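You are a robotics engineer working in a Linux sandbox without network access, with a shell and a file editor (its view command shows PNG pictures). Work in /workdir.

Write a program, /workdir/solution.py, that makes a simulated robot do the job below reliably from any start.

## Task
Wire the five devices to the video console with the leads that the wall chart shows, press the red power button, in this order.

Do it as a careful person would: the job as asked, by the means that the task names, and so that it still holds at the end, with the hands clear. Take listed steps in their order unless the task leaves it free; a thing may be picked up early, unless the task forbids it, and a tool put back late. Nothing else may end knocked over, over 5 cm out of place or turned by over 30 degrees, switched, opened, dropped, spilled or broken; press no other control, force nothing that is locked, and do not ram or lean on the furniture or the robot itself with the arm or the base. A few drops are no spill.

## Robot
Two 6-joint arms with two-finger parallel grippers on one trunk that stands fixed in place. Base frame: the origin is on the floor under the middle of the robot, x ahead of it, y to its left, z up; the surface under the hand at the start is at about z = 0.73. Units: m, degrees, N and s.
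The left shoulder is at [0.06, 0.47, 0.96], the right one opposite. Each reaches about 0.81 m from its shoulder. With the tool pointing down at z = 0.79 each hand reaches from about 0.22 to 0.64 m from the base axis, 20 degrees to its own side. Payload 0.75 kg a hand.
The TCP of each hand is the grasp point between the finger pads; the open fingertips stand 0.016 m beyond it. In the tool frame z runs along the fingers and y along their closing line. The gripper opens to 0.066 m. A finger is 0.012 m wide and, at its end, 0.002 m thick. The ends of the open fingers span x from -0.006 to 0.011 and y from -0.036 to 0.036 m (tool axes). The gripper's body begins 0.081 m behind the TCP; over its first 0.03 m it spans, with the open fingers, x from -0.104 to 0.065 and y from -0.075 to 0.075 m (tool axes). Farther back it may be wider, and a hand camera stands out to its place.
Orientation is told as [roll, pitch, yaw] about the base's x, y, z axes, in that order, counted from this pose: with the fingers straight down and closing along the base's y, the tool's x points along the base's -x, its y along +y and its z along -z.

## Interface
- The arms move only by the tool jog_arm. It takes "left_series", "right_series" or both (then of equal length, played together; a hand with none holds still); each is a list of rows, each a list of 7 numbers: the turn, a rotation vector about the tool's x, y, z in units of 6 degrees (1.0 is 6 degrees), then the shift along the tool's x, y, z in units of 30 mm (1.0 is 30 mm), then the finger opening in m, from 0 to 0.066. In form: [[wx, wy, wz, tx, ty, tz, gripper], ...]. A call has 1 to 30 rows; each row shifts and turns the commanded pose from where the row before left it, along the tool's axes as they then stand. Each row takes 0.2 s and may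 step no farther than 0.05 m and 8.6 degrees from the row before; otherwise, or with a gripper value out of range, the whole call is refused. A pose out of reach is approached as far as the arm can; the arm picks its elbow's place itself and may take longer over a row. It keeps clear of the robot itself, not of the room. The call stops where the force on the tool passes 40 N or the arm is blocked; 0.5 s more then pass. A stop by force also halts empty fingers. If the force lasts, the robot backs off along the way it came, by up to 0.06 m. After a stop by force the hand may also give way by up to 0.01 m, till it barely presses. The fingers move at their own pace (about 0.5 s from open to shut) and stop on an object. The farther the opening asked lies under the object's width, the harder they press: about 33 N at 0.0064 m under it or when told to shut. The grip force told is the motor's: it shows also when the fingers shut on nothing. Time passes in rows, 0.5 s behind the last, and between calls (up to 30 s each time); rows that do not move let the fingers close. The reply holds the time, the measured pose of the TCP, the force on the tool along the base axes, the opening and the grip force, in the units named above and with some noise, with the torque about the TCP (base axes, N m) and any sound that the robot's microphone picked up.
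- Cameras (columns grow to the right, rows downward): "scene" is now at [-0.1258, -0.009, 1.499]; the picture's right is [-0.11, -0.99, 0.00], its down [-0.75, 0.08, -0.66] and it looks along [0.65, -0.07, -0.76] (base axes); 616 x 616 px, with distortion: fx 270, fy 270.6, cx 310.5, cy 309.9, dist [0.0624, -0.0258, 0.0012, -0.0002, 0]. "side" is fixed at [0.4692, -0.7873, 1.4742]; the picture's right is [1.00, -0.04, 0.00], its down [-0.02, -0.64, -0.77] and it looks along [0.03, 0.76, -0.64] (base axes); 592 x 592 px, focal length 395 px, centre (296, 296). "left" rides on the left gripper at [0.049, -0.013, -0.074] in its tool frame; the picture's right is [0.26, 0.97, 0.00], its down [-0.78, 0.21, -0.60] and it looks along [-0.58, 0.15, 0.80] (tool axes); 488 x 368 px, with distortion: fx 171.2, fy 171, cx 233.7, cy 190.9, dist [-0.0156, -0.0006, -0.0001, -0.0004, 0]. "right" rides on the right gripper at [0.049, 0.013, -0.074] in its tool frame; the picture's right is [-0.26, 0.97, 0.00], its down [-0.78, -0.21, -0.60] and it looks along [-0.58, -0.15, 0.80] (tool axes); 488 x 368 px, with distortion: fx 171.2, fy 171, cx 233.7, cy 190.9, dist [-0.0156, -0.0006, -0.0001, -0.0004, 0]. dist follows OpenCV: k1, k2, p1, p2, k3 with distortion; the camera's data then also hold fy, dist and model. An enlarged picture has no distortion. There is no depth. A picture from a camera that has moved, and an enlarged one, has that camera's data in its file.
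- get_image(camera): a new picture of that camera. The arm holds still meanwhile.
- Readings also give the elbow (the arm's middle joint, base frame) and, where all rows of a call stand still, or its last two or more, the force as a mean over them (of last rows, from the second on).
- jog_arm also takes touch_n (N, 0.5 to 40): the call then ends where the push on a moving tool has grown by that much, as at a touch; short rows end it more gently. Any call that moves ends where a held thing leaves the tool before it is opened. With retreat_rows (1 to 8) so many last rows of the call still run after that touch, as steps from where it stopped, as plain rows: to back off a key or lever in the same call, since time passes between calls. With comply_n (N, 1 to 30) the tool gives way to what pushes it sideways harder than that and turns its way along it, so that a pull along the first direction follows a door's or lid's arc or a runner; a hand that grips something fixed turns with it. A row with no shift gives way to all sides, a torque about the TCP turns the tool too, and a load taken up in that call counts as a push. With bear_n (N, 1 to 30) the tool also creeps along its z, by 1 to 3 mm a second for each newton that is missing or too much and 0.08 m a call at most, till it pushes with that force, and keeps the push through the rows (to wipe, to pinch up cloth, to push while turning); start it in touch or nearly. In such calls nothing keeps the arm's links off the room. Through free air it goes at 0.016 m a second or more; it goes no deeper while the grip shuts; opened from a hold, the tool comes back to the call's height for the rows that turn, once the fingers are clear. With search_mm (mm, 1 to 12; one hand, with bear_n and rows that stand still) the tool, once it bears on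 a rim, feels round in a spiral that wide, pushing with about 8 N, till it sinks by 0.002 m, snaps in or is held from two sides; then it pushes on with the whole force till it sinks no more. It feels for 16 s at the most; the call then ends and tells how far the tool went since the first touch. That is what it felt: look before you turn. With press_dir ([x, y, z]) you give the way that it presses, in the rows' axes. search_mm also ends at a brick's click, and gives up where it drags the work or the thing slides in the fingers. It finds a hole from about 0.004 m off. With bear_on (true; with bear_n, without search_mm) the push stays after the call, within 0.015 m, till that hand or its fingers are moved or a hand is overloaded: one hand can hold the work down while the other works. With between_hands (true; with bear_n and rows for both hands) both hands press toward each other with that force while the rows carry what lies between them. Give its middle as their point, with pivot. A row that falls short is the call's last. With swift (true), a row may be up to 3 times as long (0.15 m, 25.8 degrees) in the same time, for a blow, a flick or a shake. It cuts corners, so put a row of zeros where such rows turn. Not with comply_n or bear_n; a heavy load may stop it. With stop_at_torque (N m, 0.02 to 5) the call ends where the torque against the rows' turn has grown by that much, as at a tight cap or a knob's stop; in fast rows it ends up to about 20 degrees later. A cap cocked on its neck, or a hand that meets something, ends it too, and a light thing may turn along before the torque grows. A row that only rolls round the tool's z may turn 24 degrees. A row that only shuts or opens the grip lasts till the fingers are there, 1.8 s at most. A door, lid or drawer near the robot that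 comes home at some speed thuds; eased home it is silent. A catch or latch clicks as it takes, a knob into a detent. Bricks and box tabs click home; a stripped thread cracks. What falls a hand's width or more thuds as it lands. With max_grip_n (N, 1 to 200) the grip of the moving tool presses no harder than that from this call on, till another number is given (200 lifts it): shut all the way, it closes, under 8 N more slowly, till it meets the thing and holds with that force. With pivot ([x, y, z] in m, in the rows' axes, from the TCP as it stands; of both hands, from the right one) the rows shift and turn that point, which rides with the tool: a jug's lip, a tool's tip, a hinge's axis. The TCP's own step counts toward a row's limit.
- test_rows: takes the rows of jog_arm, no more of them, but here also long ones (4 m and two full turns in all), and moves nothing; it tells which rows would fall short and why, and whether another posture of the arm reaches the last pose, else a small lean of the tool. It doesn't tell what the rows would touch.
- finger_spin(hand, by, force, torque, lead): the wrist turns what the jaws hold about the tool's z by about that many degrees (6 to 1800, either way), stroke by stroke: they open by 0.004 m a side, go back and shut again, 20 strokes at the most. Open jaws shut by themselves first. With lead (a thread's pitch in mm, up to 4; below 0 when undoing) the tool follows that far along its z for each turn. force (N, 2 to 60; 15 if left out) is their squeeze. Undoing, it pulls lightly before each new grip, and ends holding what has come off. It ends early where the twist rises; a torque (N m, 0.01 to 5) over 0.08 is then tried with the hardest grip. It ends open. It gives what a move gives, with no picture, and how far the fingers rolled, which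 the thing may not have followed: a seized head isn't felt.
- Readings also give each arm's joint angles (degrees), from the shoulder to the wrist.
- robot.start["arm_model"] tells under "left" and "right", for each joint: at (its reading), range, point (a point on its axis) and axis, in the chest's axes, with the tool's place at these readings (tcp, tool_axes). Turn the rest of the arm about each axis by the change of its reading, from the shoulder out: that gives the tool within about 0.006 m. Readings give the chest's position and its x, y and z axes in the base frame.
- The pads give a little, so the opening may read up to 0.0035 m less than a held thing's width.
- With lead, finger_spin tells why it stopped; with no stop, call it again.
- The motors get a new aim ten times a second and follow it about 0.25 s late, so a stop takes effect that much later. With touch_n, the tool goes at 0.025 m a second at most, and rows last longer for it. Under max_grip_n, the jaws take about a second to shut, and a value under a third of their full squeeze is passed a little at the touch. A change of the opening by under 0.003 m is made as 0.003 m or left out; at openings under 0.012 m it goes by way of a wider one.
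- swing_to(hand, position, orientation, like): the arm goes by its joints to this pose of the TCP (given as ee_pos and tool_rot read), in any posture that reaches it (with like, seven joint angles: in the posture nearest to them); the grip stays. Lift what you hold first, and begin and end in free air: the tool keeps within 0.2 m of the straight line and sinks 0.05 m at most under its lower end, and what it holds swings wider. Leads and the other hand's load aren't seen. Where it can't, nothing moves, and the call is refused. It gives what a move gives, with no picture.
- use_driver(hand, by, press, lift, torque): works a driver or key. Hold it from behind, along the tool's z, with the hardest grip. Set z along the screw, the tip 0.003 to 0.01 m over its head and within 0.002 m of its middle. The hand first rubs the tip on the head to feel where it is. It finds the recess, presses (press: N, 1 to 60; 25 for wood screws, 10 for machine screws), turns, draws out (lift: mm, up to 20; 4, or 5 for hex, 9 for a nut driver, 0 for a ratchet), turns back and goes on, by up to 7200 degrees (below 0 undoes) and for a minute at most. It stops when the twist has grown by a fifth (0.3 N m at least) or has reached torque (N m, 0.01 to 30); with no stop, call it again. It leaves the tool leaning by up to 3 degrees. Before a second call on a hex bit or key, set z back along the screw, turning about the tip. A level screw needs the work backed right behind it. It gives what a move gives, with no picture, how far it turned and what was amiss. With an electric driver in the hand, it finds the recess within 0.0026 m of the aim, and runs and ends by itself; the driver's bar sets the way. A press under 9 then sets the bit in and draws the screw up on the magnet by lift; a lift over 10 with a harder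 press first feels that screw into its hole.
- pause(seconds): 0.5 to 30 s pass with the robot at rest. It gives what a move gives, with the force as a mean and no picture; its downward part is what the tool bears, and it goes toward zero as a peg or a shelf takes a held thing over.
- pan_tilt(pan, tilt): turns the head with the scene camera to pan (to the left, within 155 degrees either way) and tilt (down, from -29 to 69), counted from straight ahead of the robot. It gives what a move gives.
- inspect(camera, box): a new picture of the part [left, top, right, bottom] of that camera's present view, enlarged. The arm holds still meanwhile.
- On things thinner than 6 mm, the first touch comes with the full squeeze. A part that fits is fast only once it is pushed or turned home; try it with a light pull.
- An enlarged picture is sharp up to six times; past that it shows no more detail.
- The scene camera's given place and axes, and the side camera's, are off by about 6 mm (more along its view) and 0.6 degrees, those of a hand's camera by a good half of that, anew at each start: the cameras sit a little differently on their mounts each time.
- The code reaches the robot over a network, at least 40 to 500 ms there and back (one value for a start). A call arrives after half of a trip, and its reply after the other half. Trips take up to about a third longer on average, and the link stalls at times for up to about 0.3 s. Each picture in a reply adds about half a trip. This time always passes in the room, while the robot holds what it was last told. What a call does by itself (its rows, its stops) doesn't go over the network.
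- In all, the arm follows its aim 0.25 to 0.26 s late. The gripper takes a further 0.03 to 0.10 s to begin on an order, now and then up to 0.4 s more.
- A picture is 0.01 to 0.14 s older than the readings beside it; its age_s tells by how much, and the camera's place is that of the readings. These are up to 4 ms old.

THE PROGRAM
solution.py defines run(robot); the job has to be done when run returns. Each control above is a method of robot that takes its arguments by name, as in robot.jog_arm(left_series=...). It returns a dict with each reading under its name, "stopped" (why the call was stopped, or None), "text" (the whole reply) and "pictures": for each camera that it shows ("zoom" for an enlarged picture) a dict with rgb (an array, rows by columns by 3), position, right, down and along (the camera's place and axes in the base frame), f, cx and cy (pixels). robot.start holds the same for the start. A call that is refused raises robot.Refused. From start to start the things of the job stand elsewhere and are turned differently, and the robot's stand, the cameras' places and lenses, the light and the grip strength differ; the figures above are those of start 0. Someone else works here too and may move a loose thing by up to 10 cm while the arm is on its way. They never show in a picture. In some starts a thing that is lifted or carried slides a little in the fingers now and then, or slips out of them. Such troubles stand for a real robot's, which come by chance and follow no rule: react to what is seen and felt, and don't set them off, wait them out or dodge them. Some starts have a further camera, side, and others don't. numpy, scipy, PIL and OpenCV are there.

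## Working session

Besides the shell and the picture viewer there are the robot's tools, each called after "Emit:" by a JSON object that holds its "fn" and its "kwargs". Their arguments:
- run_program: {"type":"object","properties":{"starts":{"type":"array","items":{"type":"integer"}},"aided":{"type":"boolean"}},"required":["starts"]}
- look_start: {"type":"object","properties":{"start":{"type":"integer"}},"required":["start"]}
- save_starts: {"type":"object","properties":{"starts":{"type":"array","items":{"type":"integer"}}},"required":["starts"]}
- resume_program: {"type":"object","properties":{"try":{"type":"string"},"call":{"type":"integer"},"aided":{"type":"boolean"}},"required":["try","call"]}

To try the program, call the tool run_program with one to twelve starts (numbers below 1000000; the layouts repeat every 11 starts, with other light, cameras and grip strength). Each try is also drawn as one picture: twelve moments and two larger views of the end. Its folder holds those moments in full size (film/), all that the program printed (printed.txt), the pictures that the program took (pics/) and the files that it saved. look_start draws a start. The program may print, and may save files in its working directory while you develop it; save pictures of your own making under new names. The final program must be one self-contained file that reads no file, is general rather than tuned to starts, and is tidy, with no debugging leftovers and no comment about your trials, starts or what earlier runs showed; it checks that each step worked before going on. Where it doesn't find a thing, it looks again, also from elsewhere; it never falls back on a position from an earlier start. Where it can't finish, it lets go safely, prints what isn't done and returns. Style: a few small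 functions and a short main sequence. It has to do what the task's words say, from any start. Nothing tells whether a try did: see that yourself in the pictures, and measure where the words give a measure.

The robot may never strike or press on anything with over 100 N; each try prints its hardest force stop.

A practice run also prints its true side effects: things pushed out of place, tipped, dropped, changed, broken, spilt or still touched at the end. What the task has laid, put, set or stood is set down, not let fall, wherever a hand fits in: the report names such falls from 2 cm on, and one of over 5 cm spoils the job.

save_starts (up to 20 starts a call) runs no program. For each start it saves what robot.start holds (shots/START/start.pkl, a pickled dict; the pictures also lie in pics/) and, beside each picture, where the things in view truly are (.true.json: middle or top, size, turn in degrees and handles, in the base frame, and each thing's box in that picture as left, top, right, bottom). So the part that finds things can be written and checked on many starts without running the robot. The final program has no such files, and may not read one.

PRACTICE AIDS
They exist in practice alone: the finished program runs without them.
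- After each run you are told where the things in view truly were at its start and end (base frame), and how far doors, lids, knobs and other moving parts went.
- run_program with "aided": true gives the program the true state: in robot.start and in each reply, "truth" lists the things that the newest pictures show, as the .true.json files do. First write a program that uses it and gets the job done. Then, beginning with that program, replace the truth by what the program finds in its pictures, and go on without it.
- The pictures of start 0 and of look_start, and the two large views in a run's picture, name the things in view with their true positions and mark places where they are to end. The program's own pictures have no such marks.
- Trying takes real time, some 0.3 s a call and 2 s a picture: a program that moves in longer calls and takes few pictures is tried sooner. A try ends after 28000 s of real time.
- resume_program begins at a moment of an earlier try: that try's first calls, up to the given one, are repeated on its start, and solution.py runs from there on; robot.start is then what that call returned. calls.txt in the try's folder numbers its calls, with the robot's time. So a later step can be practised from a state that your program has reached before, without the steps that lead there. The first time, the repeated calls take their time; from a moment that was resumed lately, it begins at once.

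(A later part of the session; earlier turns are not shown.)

View /workdir/tmp/a.png

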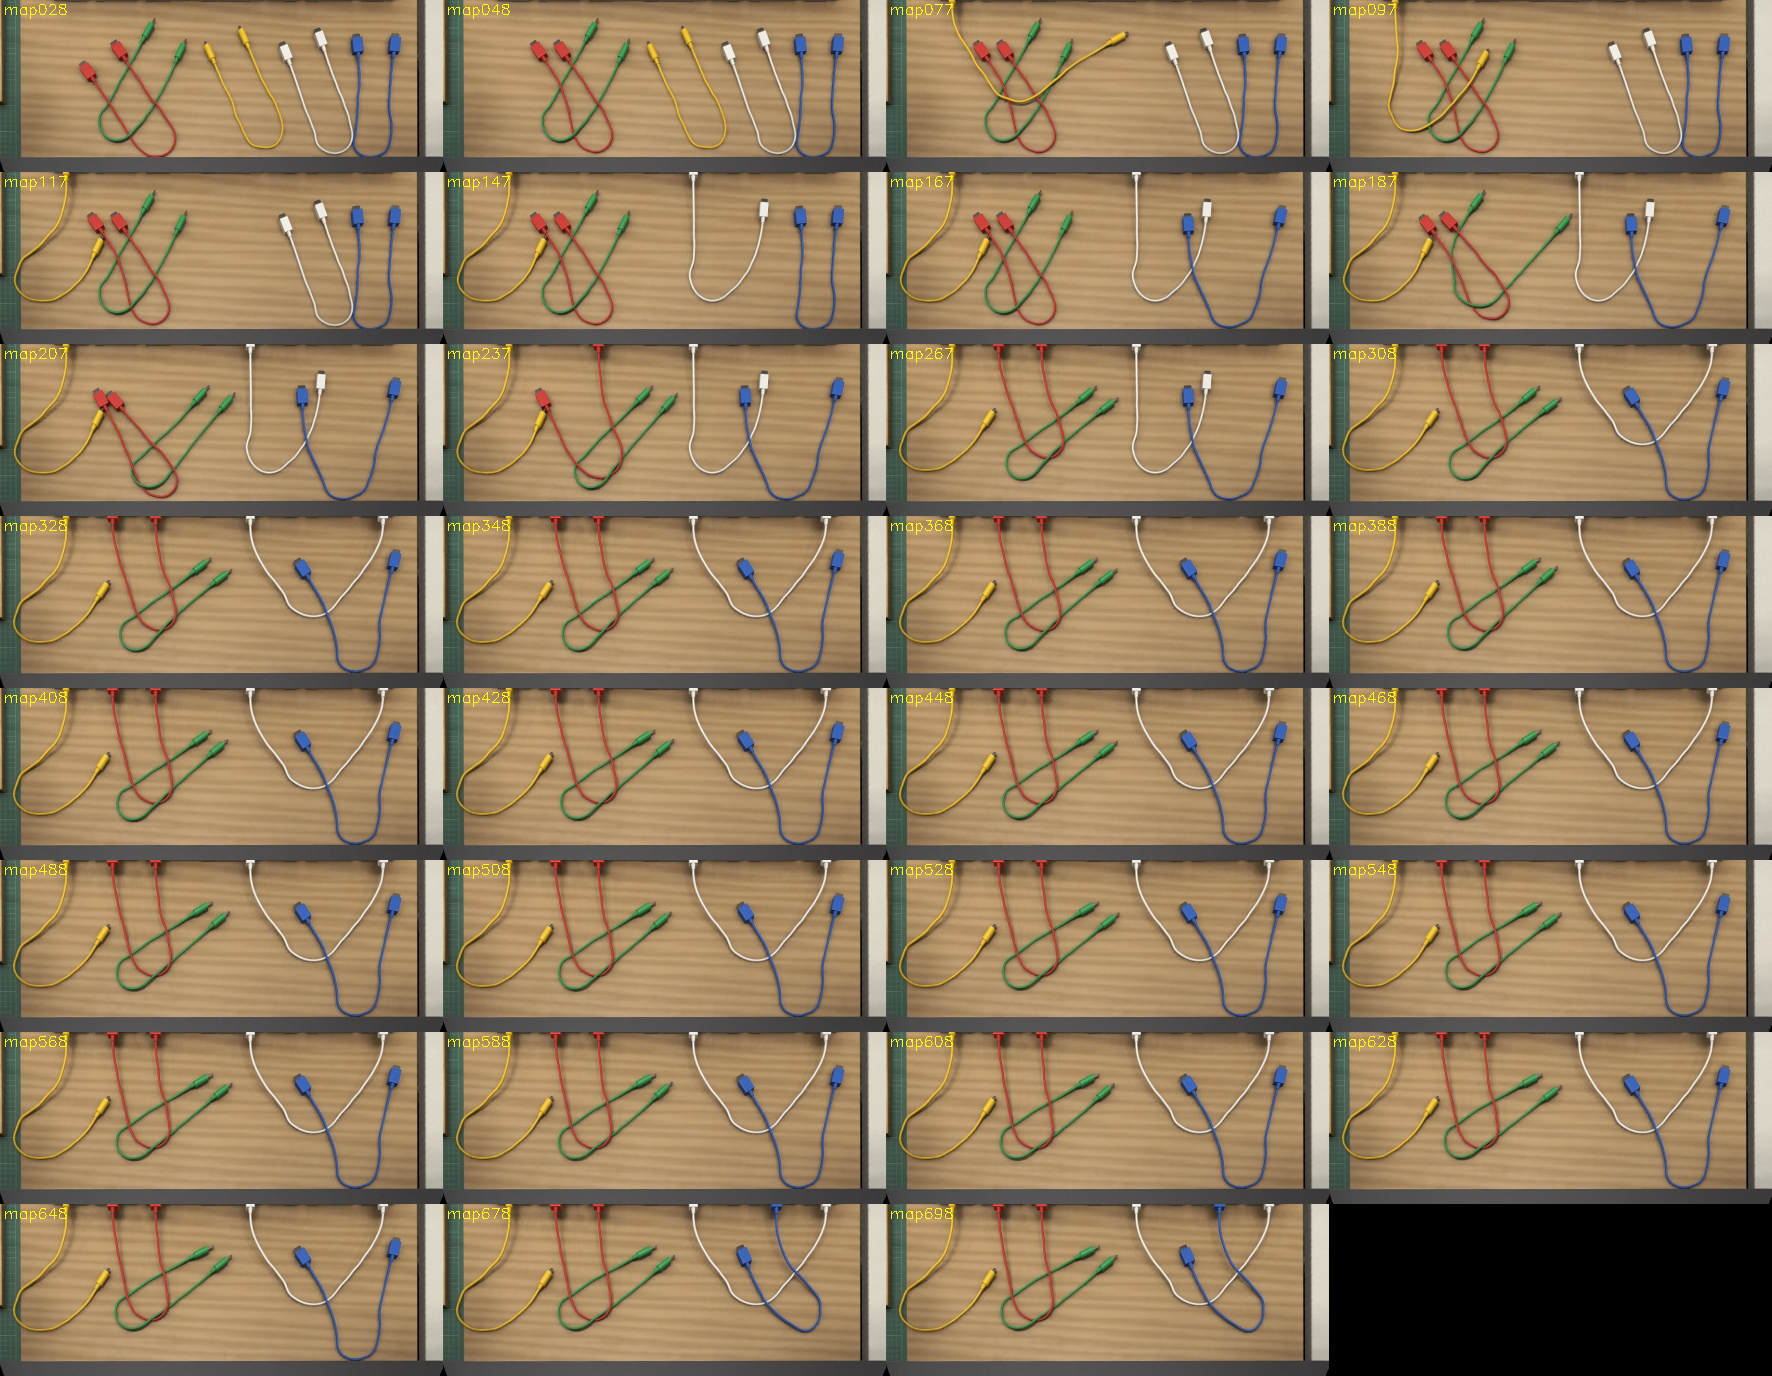

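```bash
cd /workdir && ls && wc -l src/*.py && cat src/e_job.py
```

```text
dev
pics
runs
shots
solution.py
src
start0
tmp
   97 src/a_geometry.py
  184 src/b_fit.py
  195 src/c_things.py
  215 src/d_arm.py
  114 src/d_plan.py
  559 src/e_job.py
 1364 total
# ---------------------------------------------------------------- the desk as the head camera sees it

class Desk:
    """Finds the row, reads the chart and maps the leads.

    It keeps track of the filled sockets, of how much each socket's plug has been laid about or tugged, and of
    the grips that have gone wrong since the last good step.
    """

    def __init__(self, robot):
        self.robot, self.gains, self.filled = robot, 1.0, {}
        self.laid, self.tugged, self.misses = Counter(), Counter(), []
        for tilt in (45, 52, 38):
            robot.pan_tilt(pan=0, tilt=tilt)
            self.camera = View(robot.get_image(camera="scene")["pictures"]["scene"])
            self.seen = inv(self.camera.pose) @ shift(0.53, 0, 0.73)
            view, rough = self.enlarged((-0.1, 0.2), (-0.5, 0.45), (0, 0.05)), spread((0.04, 0.06, 0.012), (0.7, 0.7, 2))
            fit = search_row(view, self.seen, rough)
            if fit.share > 0.85:
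                break
        else:
            raise Trouble("the console was not found")
        self.seen, self.gains = fit.pose, white_balance(view, fit.pose)
        row = view.pose @ fit.pose
        self.row = shift(*row[:3, 3]) @ turn("z", heading(row))
        self.wiring = read_chart(self.enlarged((0.35,), (-0.35, 0.3), (0.1, 0.48)), self.seen)

    def enlarged(self, *spans):
        uv = self.camera.pixels(self.seen, grid(*spans))
        middle, half = (uv.min(0) + uv.max(0)) / 2, max(np.ptp(uv, axis=0).max() / 2, 30)
        box = np.clip(np.r_[middle - half, middle + half], 0, self.camera.size[0]).astype(int).tolist()
        return View(self.robot.inspect(camera="scene", box=box)["pictures"]["zoom"], self.gains)

    def survey(self):
        """Maps the lying leads, and sees which sockets hold their plugs."""
        self.views = [self.enlarged((-0.28, 0.02), span, (0,)) for span in ((-0.05, 0.4), (-0.48, -0.03))]
        seated = DeskMap(self.views, self.seen, (-0.04, -0.46), (0, 0.39), SOCKET_Z + 0.005)
        body = grid(np.linspace(-0.026, -0.014, 10), (-0.003, 0.003))
        shares = {(socket, colour): seated.at(seated.layers[colour], body + (0, socket.y)).mean()
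                  for colour, sockets in self.wiring.items() for socket in sockets}
        trace('seated', [(c[0], round(float(v), 2), s in self.filled) for (s, c), v in shares.items()])
        self.filled = {socket: colour for (socket, colour), share in shares.items()
                       if share > (0.3 if socket in self.filled else 0.8)}
        return DeskMap(self.views, self.seen, (-0.33, -0.46), (0, 0.39), 0.0055)

    def depth(self, socket):
        """Where the colour of a plug's body ends, counted from the front of the case."""
        view, top = self.views[socket.y < -0.04], grid(np.linspace(-0.012, 0.006, 37), (-0.002, 0, 0.002), [socket.kind.height / 2])
        uv = view.pixels(self.seen @ seat_of(socket), top.reshape(-1, 3, 3))
        profile = sample(likeness(view.rgb, self.filled[socket]), uv).mean(1)
        return 0.018 * np.clip(profile / max(profile[:8].mean(), 0.5), 0, 1).mean() - 0.012

    def doubtful_sockets(self):
        """Those whose plug seems to stand out, as such or against its lead's other plug."""
        trace('depths', ' '.join(f'{c[0]}{self.depth(s) * 1000:.1f}' for c in COLOURS for s in self.wiring[c]))
        return [socket for pair in self.wiring.values() for socket, other in (pair, pair[::-1])
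                if self.depth(socket) < max(self.depth(other) - 0.0006, -0.0012)]

    def open_sockets(self):
        return [s for s in DEVICES + PORTS if s not in self.filled]

    def console(self):
        """The console's top from above."""
        view = self.enlarged((0, CASE_DEPTH), CASES[2], (CASE_TOP,))
        return DeskMap([view], self.seen, (0.02, -0.11), (0.1, 0.11), BUTTON_TOP - 0.003)


# ---------------------------------------------------------------- handling a plug

FINGERTIP = np.array([0.011, 0, 0.0186])


def seat_of(socket):
    return shift(0, socket.y, SOCKET_Z)


def grip_on(kind, tilt=TILT, back=0.016):
    """The tool in a lying plug's frame: the pads this far behind the body's front, the fingertips on the desk."""
    tip = apply(leaning(tilt), FINGERTIP)[2]
    return shift(-back - 0.004 * tilt / TILT, 0, -tip - kind.height / 2) @ leaning(tilt)


def width_at(kind, back):
    return kind.width if back < BODY else 0.008


def look_at_row(arm, desk, kind=None, held=None):
    """Corrects the arm's pose by a picture of the row, leaving out the fingers and the plugs."""
    view = arm.picture()
    arm.hide_fingers(view)
    plugs = [(socket.kind, inv(arm.tool) @ seat_of(socket)) for socket in desk.filled]
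    for shape, place in plugs + [(kind, held)] * (kind is not None):
        for part in plug_parts(shape):
            view.hide(arm.mount @ place, part)
    arm.locate(view, desk.open_sockets())


def look_at_plug(arm, colour, kind, plug, likely, possible):
    """Fits a plug, given in the tool's frame, with the likely covariance or else with the wider one."""
    view = arm.picture(apply(plug, grid((-0.05, 0.025), (-0.03, 0.03), (0,))))
    if arm.opening:
        arm.hide_fingers(view)
    best = fit_plug(view, colour, kind, arm.mount @ plug, likely)
    if best.share < 0.9:
        wide = fit_plug(view, colour, kind, arm.mount @ plug, possible)
        best = wide if wide.share > best.share + 0.15 else best
    return inv(arm.mount) @ best.pose, best.share


def find_plug(arm, desk, errand):
    """Looks at a plug from above. If it rests on a cord, it is nearer to the head camera than the map says."""
    kind = errand.socket.kind
    sight = np.r_[0.01 * unit(inv(desk.seen @ errand.plug)[:3, 3]), 0, 0, 0]
    raised = spread((0.004, 0.004, 0.002), (0.5 + 18 * kind.flat, 8, 6)) + np.outer(sight, sight)
    look_at_row(arm, desk)
    found, share = look_at_plug(arm, errand.colour, kind, inv(arm.tool) @ errand.plug,
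                                spread((0.004, 0.004, 0.001), (0.5, 1, 5)), raised)
    if share > 0.45:
        return arm.tool @ found
    if errand.missed:
        return errand.plug
    raise Trouble(f"the {errand.colour} plug is no longer where it lay")


def in_hand(arm, plug, grip):
    """A plug's pose in the tool's frame, once the fingers have centred and aligned it."""
    x, _, z = (inv(arm.tool) @ plug)[:3, 3]
    return pose(grip[:3, :3].T, (x, 0, z))


def pinch(arm, tool):
    arm.glide(*[shift(z=z) @ tool for z in (0.025, 0.017, 0.011)])
    arm.move(shift(z=-0.001) @ tool, pace=0.002)
    arm.grip(0)
    if arm.width < 0.0012:
        raise Trouble("the fingers shut on nothing")


def pick(desk, errand, arm, grip, back):
    """Takes a lying plug, but not a cord under it. Gives its pose in the tool's frame, and whether it is held well."""
    kind, width = errand.socket.kind, width_at(errand.socket.kind, back)
    arm.opening = width + 0.011
    arm.move(shift(z=0.12) @ errand.plug @ grip, shift(z=0.04) @ errand.plug @ grip)
    plug = find_plug(arm, desk, errand)
    askew, height = plug[2, 2] < np.cos(np.radians(5)), apply(plug, (-back, 0, 0))[2]
    raised = height > kind.height / 2 + 0.002
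    if not (askew and arm.reaches(plug @ grip) and has_room(desk, plug @ grip, width)):
        plug = shift(*plug[:2, 3], height if raised else kind.height / 2) @ turn("z", heading(plug))
    tips = apply(plug @ grip, FINGERTIP + grid([0], (-arm.opening / 2, arm.opening / 2), [0]))
    floor = 0.0055 if raised and back < BODY else 0
    pinch(arm, shift(z=max(floor - tips[:, 2].min(), 0)) @ plug @ grip)
    return in_hand(arm, plug, grip), BACKS[back] < 1 and 0 < width - arm.width < 0.0032


def carry(arm, held, goal):
    """Draws a plug out from under the sockets and takes it over the other leads to above the goal."""
    start = arm.tool @ held
    height = np.clip(0.02 + 0.6 * np.linalg.norm((goal - start)[:2, 3]), 0.05, 0.13)
    stops = [(start, -0.055, start[2, 3] + 0.005), (start, -0.06, 0.046), (start, -0.085, height),
             (goal, -0.085, height), (goal, -0.045, 0.046)]
    arm.move(*[shift(min(x - T[0, 3], 0), 0, z - T[2, 3]) @ T @ inv(held) for T, x, z in stops], pace=0.02)


def let_go(arm):
    """Draws the fingers out, and opens them wider as they rise, lest a twisted plug stick between them."""
    arm.grip(min(arm.width + 0.01, OPEN))
    arm.move(arm.tool @ shift(z=-0.016), pace=0.01)
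    arm.opening = min(arm.opening + 0.025, OPEN)
    arm.move(shift(-0.008, 0, 0.03) @ arm.tool, pace=0.01)


def put_down(arm, held, place):
    trace('stopover', tw(place)[[0, 1, 5]])
    carry(arm, held, place)
    arm.glide(shift(z=0.02) @ place @ inv(held), shift(z=0.01) @ place @ inv(held))
    arm.move(place @ inv(held), pace=0.003)
    let_go(arm)


def tug(desk, arm, tool, pull):
    """Pinches a cord and draws its plug into the open."""
    arm.opening = 0.019
    arm.move(shift(-0.02, 0, 0.12) @ tool, shift(z=0.04) @ tool)
    look_at_row(arm, desk)
    pinch(arm, tool)
    arm.move(shift(z=0.012) @ tool, shift(*pull, 0.012) @ tool, shift(*pull) @ tool, pace=0.008)
    let_go(arm)


PUSHES = [(x, 0, 0) for x in (1, 5, 10, 15, 20, 24)] + [(24, 4, 0), (24, -4, 0), (24, 0, 4), (24, 0, -4), (28, 0, 0)]


def push_home(arm, seat, tip, pushes):
    """Pushes the tip of a held plug ever harder till it snaps in. Stops early if it only bears on the case."""
    depths = [max((inv(seat) @ arm.tool @ tip)[0, 3], 0.0005)]
    for push in pushes:
        stopped = arm.jog([arm.aim_for(seat @ shift(depths[-1] + 0.002) @ inv(tip), arm.tool, push)], 0.003)
        depths.append((inv(seat) @ arm.tool @ tip)[0, 3])
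        trace('push', push[0], tw(inv(seat) @ arm.tool @ tip), arm.force)
        snapped = "snap" in arm.heard
        if snapped or stopped or push[0] >= 15 and depths[-1] < min(0.0025, depths[1] + 0.001):
            break
    arm.move(shift(*(arm.tool @ tip)[:3, 3]) @ inv(tip), pace=0.008)
    return snapped or "snap" in arm.heard


def plug_in(arm, desk, colour, held, socket):
    kind = socket.kind

    def before(gap, aside=(0, 0)):
        return seat_of(socket) @ shift(-gap - kind.nose, *aside) @ inv(held)

    carry(arm, held, before(0.03) @ held)
    arm.move(before(0.03), pace=0.01)
    for aside in np.array([(0, 0), (0, 0), (0, 2), (0, -2), (2, 0), (-2, 0)]) / 1000:
        arm.glide(before(0.019, aside))
        look_at_row(arm, desk, kind, held)
        held, share = look_at_plug(arm, colour, kind, held, spread((0.002, 0.0007, 0.0012), (1, 3, 1.5)),
                                   spread((0.005, 0.0007, 0.003), (1, 8, 1.5)))
        pitched = [held @ shift(kind.nose) @ turn("y", angle) @ shift(-kind.nose) for angle in (0, 2, -2, 4, -4)]
        held = next((plug for plug in pitched if can_plug_in(arm, desk, socket, inv(plug))), None)
        if share < 0.45 or held is None:
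            raise Trouble(f"the {colour} plug has shifted in the fingers")
        arm.glide(*[before(gap, aside) for gap in (0.011, 0.006, 0.002)])
        trace('near', tw(inv(seat_of(socket)) @ arm.tool @ held @ shift(kind.nose)))
        if push_home(arm, seat_of(socket) @ shift(0, *aside), held @ shift(kind.nose), PUSHES):
            desk.filled[socket] = colour
            let_go(arm)
            return
        arm.move(before(0.03, aside), pace=0.006)
    raise Trouble(f"the {colour} plug did not go into the {socket.name} socket")


def make_sure(arm, desk, socket):
    """Looks closely at a plug in its socket, and pushes it home if it stands out."""
    kind, seat, grip, nose = socket.kind, seat_of(socket), grip_on(socket.kind), adjoint(shift(0.006))
    likely, possible = (nose @ spread(metres, (0.5, 2, 6)) @ nose.T
                        for metres in ((0.002, 0.0015, 0.0015), (0.007, 0.002, 0.002)))
    arm.opening = kind.width + 0.009
    arm.move(shift(-0.08, 0, 0.1) @ seat @ grip)
    for pushes in (PUSHES[:5], PUSHES, ()):
        arm.move(shift(-0.015, 0, 0.04) @ seat @ grip, pace=0.015)
        look_at_row(arm, desk)
        found, share = look_at_plug(arm, desk.filled[socket], kind, inv(arm.tool) @ seat, likely, possible)
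        depth, y, z = (arm.tool @ found)[:3, 3] if share > 0.45 else seat[:3, 3]
        trace('depth', depth * 1e3, share)
        if share > 0.45 and depth > -0.0009:
            return
        if pushes:
            plug = shift(depth, y, z)
            arm.glide(*[shift(z=up) @ plug @ grip for up in (0.03, 0.02, 0.012, 0.006, 0.002, 0)])
            arm.grip(0)
            push_home(arm, shift(0, y, z), in_hand(arm, plug, grip) @ shift(kind.nose), pushes)
            let_go(arm)
    raise Trouble(f"the plug in the {socket.name} socket is not fully home")


def withdraw(arm):
    """Sets down what the hand still holds, and parks it."""
    with suppress(Trouble):
        if arm.opening == 0 and arm.width > 0.0012 and arm.tool[2, 3] > 0.026:
            clear = shift(min(-0.085 - arm.tool[0, 3], 0)) @ arm.tool
            arm.move(clear, shift(z=0.024 - clear[2, 3]) @ clear, pace=0.008)
    with suppress(Trouble):
        if arm.opening == 0:
            let_go(arm)
    with suppress(Trouble):
        arm.move(shift(min(-0.1 - arm.tool[0, 3], 0), 0, max(0.15 - arm.tool[2, 3], 0)) @ arm.tool)
    arm.park()


@contextmanager
def attempt(arm):
    """A step that may go wrong. Either way the arm then lets go safely and parks."""
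    try:
        yield
    except Trouble as trouble:
        print(f"A step went wrong: {trouble}.")
    finally:
        withdraw(arm)


# ---------------------------------------------------------------- choosing the next plug

Errand = namedtuple("Errand", "colour socket plug other bend missed")
Way = namedtuple("Way", "arm grip back")
BACKS = {0.016: 0, 0.013: 0.3, 0.019: 0.3, 0.022: 0.6, 0.009: 2, 0.037: 3, 0.05: 3.5}
HAND = np.r_[grid((-0.104, 0.065), (-0.03, 0.03), (-0.081, -0.111)), grid((-0.035, 0.035), (-0.075, 0.075), (-0.081,))]


def has_room(desk, tool, width):
    """Whether the hand there is clear of the desk, the cases, what stands on them and the plugs in them."""
    blade = np.random.default_rng(0).dirichlet(np.full(len(FINGER[0]), 0.2), 400) @ FINGER[0]
    finger = np.vstack([blade, *FINGER]) + (0, width / 2 + 0.006, 0)
    x, y, z = apply(tool, np.r_[finger, finger * (1, -1, 1), HAND]).T
    hits = x > np.select([z < 0.058, z < 0.125], [-0.003, 0.02], 0.042)
    for socket in desk.filled:
        hits |= (x > -0.042) & (abs(y - socket.y) < np.where(x > -0.03, socket.kind.width / 2 + 0.002, 0.006)) & (z < 0.036)
    return not hits.any() and z[-len(HAND):].min() > 0.02


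def can_plug_in(arm, desk, socket, grip):
    tool = seat_of(socket) @ grip
    return has_room(desk, shift(-0.006) @ tool, socket.kind.width - 0.01) and arm.reaches(tool, 3)


def errands(desk, lying):
    """Each socket with its plug, or None if that is hidden. A lead's right plug goes to its right socket."""
    for colour in COLOURS:
        sockets = desk.wiring[colour]
        places = [seat_of(s) if s in desk.filled else None for s in sockets]
        free = [k for k in (0, 1) if places[k] is None]
        plugs = list(islice(lying.plugs(colour, sockets[0].kind), len(free)))
        if len(plugs) == 2:
            left = (plugs[0] + plugs[1])[:2, 1] + (0, 0.5)
            places = sorted(plugs, key=lambda plug: middle_of(plug) @ left)
        elif plugs:
            places[min(free, key=lambda k: abs(sockets[k].y - plugs[0][1, 3]))] = plugs[0]
        known = next((place for place in places if place is not None), seat_of(sockets[0]))
        bend = min(lying.cord(colour, (-0.09, known[1, 3])) or [known], key=lambda spot: spot[0, 3])[1, 3]
        for socket, plug, other in zip(sockets, places, places[::-1]):
            missed = [back for s, back in desk.misses if s == socket]
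            yield Errand(colour, socket, plug, plug if other is None else other, bend, missed)


def in_the_way(lying, errand, back):
    """How much cord lies where the fingers come down, or on the plug between and before them."""
    half, along = width_at(errand.socket.kind, back) / 2, np.arange(-0.008, 0.0061, 0.001) - back
    near, far = (grid(along, np.r_[half + aside, -half - aside]) for aside in np.arange(1, 9).reshape(2, 4) / 1000)
    on_top = grid(np.arange(-0.01, 0.012, 0.001) - back, (-half / 2, 0, half / 2))
    return (lying.clutter(errand.plug, near, errand.colour) + lying.clutter(errand.plug, on_top, errand.colour)
            + lying.clutter(errand.plug, far, errand.colour if back > BODY else None))


def hooks(desk, lying, errand, back, y):
    """Where the cord just behind a grip is under a lead that belongs elsewhere and lies across the way to y."""
    start, (right, left) = apply(errand.plug, (-back, 0, 0))[:2], desk.wiring[errand.colour]
    path = np.linspace(start, (-0.085, y), 300)
    crossed = [colour for colour, (a, b) in desk.wiring.items()
               if (a.y > left.y or b.y < right.y) and lying.at(lying.layers[colour], path).max() > 0.5]
    return [place for colour in crossed for place in lying.crossings(errand.colour, colour)
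            if np.linalg.norm(place - start) < 0.12 and (place - start) @ errand.plug[:2, 0] < 0]


def nearest_first(arms, y):
    return sorted(arms, key=lambda arm: -arm.sign * (arm.row @ shift(0, y))[1, 3])


def grips(arms, desk, lying, errand):
    """The ways to take a loose plug, at the freest place on it that has any."""
    def cost(back):
        return 20 * in_the_way(lying, errand, back) + BACKS[back] + errand.missed.count(back)

    if errand.plug is not None and errand.socket not in desk.filled:
        kind = errand.socket.kind
        for back in sorted(BACKS, key=cost):
            ways = [Way(arm, grip, back) for grip in (grip_on(kind, tilt, back) for tilt in (TILT, 26, 17, 8, 0))
                    if has_room(desk, errand.plug @ grip, width_at(kind, back))
                    for arm in nearest_first(arms, errand.socket.y) if arm.reaches(errand.plug @ grip)]
            if ways:
                return ways
    return []


def tugs(arms, desk, lying, errand, hooked):
    """The ways to pinch a lead's cord where it lies free, as near to the plug as may be but beyond these hooks."""
    along = np.arange(-0.016, 0.017, 0.002)
    beside, on_top = grid(along[4:-4], np.r_[-13:-7, 8:14] / 1000), grid(along, np.linspace(-0.01, 0.01, 7))
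    if errand.plug is not None:
        spots = lying.cord(errand.colour, middle_of(errand.plug))
    else:
        spots = lying.cord(errand.colour, (-0.25, 0) if errand.other is None else middle_of(errand.other))[::-1]
    first = cdist([spot[:2, 3] for spot in spots], hooked).argmin(0).max() if hooked and spots else 0
    for spot in spots[first:first + 90:2]:
        pull = -0.1 * spot[:2, 0] if hooked else np.array([-0.055 if spots[0][0, 3] > -0.16 else 0.08, 0])
        angle = (heading(spot) + 90) % 180 - 90
        spot = shift(*spot[:3, 3]) @ turn("z", angle - np.clip(angle / 2, -25, 25))
        free = lying.clutter(spot, beside) + lying.clutter(spot, on_top, errand.colour) < 0.03
        if free and spot[0, 3] + min(pull[0], 0) > -0.245:
            tools = [spot @ shift(z=-apply(leaning(tilt), FINGERTIP)[2]) @ leaning(tilt) for tilt in (TILT, 17, 0)]
            yield from islice(((arm, tool, pull) for tool in tools for arm in nearest_first(arms, spot[1, 3])
                               if all(has_room(desk, T, 0.008) and arm.reaches(T) for T in (tool, shift(*pull) @ tool))), 1)


def hand_of(arms):
    """1 for the left arm alone, -1 for the right one alone, else 0."""
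    return sum({arm.sign for arm in arms})


def state_of(desk, lying, every, ways):
    """The ends as the planner needs them. A hidden plug is taken to be beside its lead's other end."""
    y = []
    for k, errand in enumerate(every):
        seen = next((place for place in (errand.plug, errand.other) if place is not None), seat_of(errand.socket))
        y.append(middle_of(seen)[1] + (errand.plug is None) * (0.07 if k % 2 else -0.07))
    home, hands = [e.socket in desk.filled for e in every], [hand_of(way.arm for way in some) for some in ways]
    bends, laid = [e.bend for e in every[::2]], [desk.laid[e.socket] for e in every]
    return Ends(*map(np.array, (y, home, hands, lying.layering(), bends, laid)))


def stopover(arms, desk, lying, errand, way, y):
    """A free place near y where the plug can be laid, if possible one where it can be taken again."""
    kind, room = errand.socket.kind, grid(np.arange(-0.045, 0.015, 0.003), np.arange(-0.024, 0.025, 0.003))
    middle, axis = inv(desk.row)[1, 3], grid(np.arange(-0.07, 0.011, 0.01), [0], [0])
    y = middle + way.arm.sign * max(way.arm.sign * (y - middle), -ACROSS)
    bend = dragged(errand.bend, y, errand.other[1, 3], errand.colour in desk.filled.values())
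    hand = hand_to_take(y - middle, splay(y, bend))
    taker = next(arm for arm in nearest_first(arms, errand.socket.y) if arm.sign != -hand)

    def cost(place):
        away = cdist(apply(place, axis[3:]), apply(errand.other, axis)).min()
        return (30 * lying.clutter(place, room, errand.colour) + abs(heading(place) - splay(y, bend)) / 100
                + 20 * max(away - 0.23, 0) + 200 * max(0.032 - away, 0)
                + 40 * abs(middle_of(place)[1] - y) + 600 * (place[0, 3] + 0.09) ** 2)

    def handy(place):
        turned = [shift(*place[:3, 3]) @ turn("z", splay(place[1, 3], bend) + more) for more in (-8, 8)]
        return taker.reaches(place @ grip_on(kind)) and all(
            any(taker.reaches(plug @ grip_on(kind, tilt)) for tilt in (TILT, 17)) for plug in turned)

    places = sorted((shift(x, y + aside, kind.height / 2) @ turn("z", angle) for x, aside, angle in
                     grid(np.arange(-0.15, -0.07, 0.015), np.linspace(-0.08, 0.08, 21), np.arange(-36, 37, 12))), key=cost)
    for fits in (handy, lambda place: True):
        for place in places[:500]:
            if way.arm.reaches(place @ way.grip) and fits(place):
                return place
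    raise Trouble(f"there is no free place for the {errand.colour} plug")


# ---------------------------------------------------------------- the job

def find_bearings(arm, desk):
    for aside in (0, 0.05, -0.05):
        with attempt(arm):
            return arm.calibrate(desk.row, aside)
    raise Trouble(f"the {arm.side} hand could not find its bearings")


def move_plug(arms, desk, lying, errand, ways, y):
    """Lays a plug aside at y, or else plugs it in. One that can't go straight into its socket is laid down anew."""
    nearer = nearest_first(arms, errand.socket.y if y is None else y)[0]
    straight = [way for way in ways if y is None and can_plug_in(way.arm, desk, errand.socket, way.grip)]
    way, here = (straight or [way for way in ways if way.arm is nearer] or ways)[0], middle_of(errand.plug)[1]
    if y is None:
        y = here if straight or way.arm is nearer else errand.socket.y
    trace('=====', errand.colour, errand.socket.name, way.arm.side, tw(errand.plug)[[0, 1, 5]], way.back, tw(way.grip @ DOWN)[4], round(float(in_the_way(lying, errand, way.back)), 2), bool(straight))
    desk.misses.append((errand.socket, way.back))
    with attempt(way.arm):
        held, square = pick(desk, errand, *way)
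        if straight and square:
            plug_in(way.arm, desk, errand.colour, held, errand.socket)
        else:
            place = stopover(arms, desk, lying, errand, way, y)
            put_down(way.arm, held, place)
            desk.laid[errand.socket] += 0.7 if abs(middle_of(place)[1] - here) > 0.02 else 5
        desk.misses.clear()


def free_plug(arms, desk, lying, errand, hooked=()):
    """Draws a plug out by its cord, if there is a way to."""
    for arm, tool, pull in islice(tugs(arms, desk, lying, errand, hooked), 3 * len(errand.missed), None):
        trace('tug', errand.colour, errand.socket.name, arm.side, tw(tool @ DOWN), pull, len(hooked))
        desk.misses.append((errand.socket, None))
        desk.tugged[errand.socket] += 1
        with attempt(arm):
            tug(desk, arm, tool, pull)
            desk.misses.clear()
        return True
    return False


def take_a_step(arms, desk, lying, planner):
    """Frees a plug that can't be taken, or else carries out the plan's first move, unless that would catch a lead."""
    every = list(errands(desk, lying))
    ways = [grips(arms, desk, lying, errand) for errand in every]
    for errand, some in zip(every, ways):
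        stuck = errand.socket not in desk.filled and (not some or len(errand.missed) > 2)
        if stuck and desk.tugged[errand.socket] < 10 and free_plug(arms, desk, lying, errand):
            return
    moves = list(planner.moves(state_of(desk, lying, every, ways)))
    trace('plan', ' '.join('RYGBW'[e // 2] + 'rl'[e % 2] + ('' if y is None else f'({y * 100:.0f})') for e, y in moves), '|', ' '.join(COLOURS[i][0] + '>' + COLOURS[j][0] for i, j in np.argwhere(lying.layering())))
    for errand, some, y in ((every[end], ways[end], y) for end, y in moves):
        if some and len(errand.missed) < 6:
            hooked = hooks(desk, lying, errand, some[0].back, errand.socket.y if y is None else y)
            risky = hooked or in_the_way(lying, errand, some[0].back) > 0.2
            if not (risky and desk.tugged[errand.socket] < 3 and free_plug(arms, desk, lying, errand, hooked)):
                move_plug(arms, desk, lying, errand, some, y)
            return
    raise Trouble("no loose plug could be taken")


def wire(arms, desk):
    sockets = [socket for colour in COLOURS for socket in desk.wiring[colour]]
    hands = [hand_of(arm for arm in arms if can_plug_in(arm, desk, s, grip_on(s.kind))) for s in sockets]
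    planner, sure = Planner(np.array([s.y for s in sockets]), hands, inv(desk.row)[1, 3]), set()
    for _ in range(60):
        lying = desk.survey()
        if desk.open_sockets():
            sure.clear()
            take_a_step(arms, desk, lying, planner)
            continue
        doubtful = [s for s in desk.doubtful_sockets() if s not in sure]
        if not doubtful:
            return
        arm = nearest_first(arms, doubtful[0].y)[0]
        trace('sure?', doubtful[0].name)
        with attempt(arm):
            make_sure(arm, desk, doubtful[0])
            sure.add(doubtful[0])
    raise Trouble("too many tries went wrong")


def press_button(arm, desk, tool):
    arm.opening = OPEN
    arm.move(shift(-0.14, 0, 0.07) @ tool, shift(-0.09, 0, 0.04) @ tool)
    look_at_row(arm, desk)
    arm.grip(0)
    arm.move(shift(z=0.03) @ tool, pace=0.015)
    arm.glide(*[shift(z=z) @ tool for z in (0.02, 0.012, 0.006)])
    for force in (0, 4, 8, 12, 16):
        arm.move(shift(z=-0.003) @ tool, pace=0.003, push=(0, 0, -force))
        trace('press', force, tw(inv(tool) @ arm.tool)[:3], arm.force, arm.heard)
        if "click" in arm.heard:
            break
    arm.move(shift(z=0.03) @ tool, shift(-0.14, 0, 0.07) @ tool, pace=0.015)


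def switch_on(arms, desk):
    """Presses the red button with the shut fingertips, and sees the console's lamp light up."""
    before = desk.console()
    red = np.argwhere(before.layers["red"] > 0.5)
    if len(red) < 150:
        raise Trouble("the red button was not found")
    button = shift(*before.low + np.median(red, 0) / 1000, BUTTON_TOP)
    trace('button', tw(button), len(red))
    tools = [button @ turn("z", yaw) @ leaning(tilt) @ shift(*-FINGERTIP) for yaw in (0, 8, -8) for tilt in (52, 45)]
    for arm, tool in [(arm, tool) for tool in tools for arm in arms if arm.reaches(tool)][:3]:
        with attempt(arm):
            press_button(arm, desk, tool)
        trace('lamp', ((desk.console().rgb - before.rgb).mean(2) > 80).sum())
        if ((desk.console().rgb - before.rgb).mean(2) > 80).sum() > 30:
            return
    raise Trouble("the console's lamp did not light")


def run(robot):
    arms, undone = [Arm(robot, side) for side in ("left", "right")], "the wiring and the power button"
    try:
        for arm in arms:
            arm.park()
        desk = Desk(robot)
        for arm in arms:
            find_bearings(arm, desk)
        wire(arms, desk)
        undone = "the power button"
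        switch_on(arms, desk)
        print("The five devices are wired and the console is on.")
    except (Trouble, robot.Refused) as trouble:
        print(f"Not done: {undone}, because {trouble}.")
```

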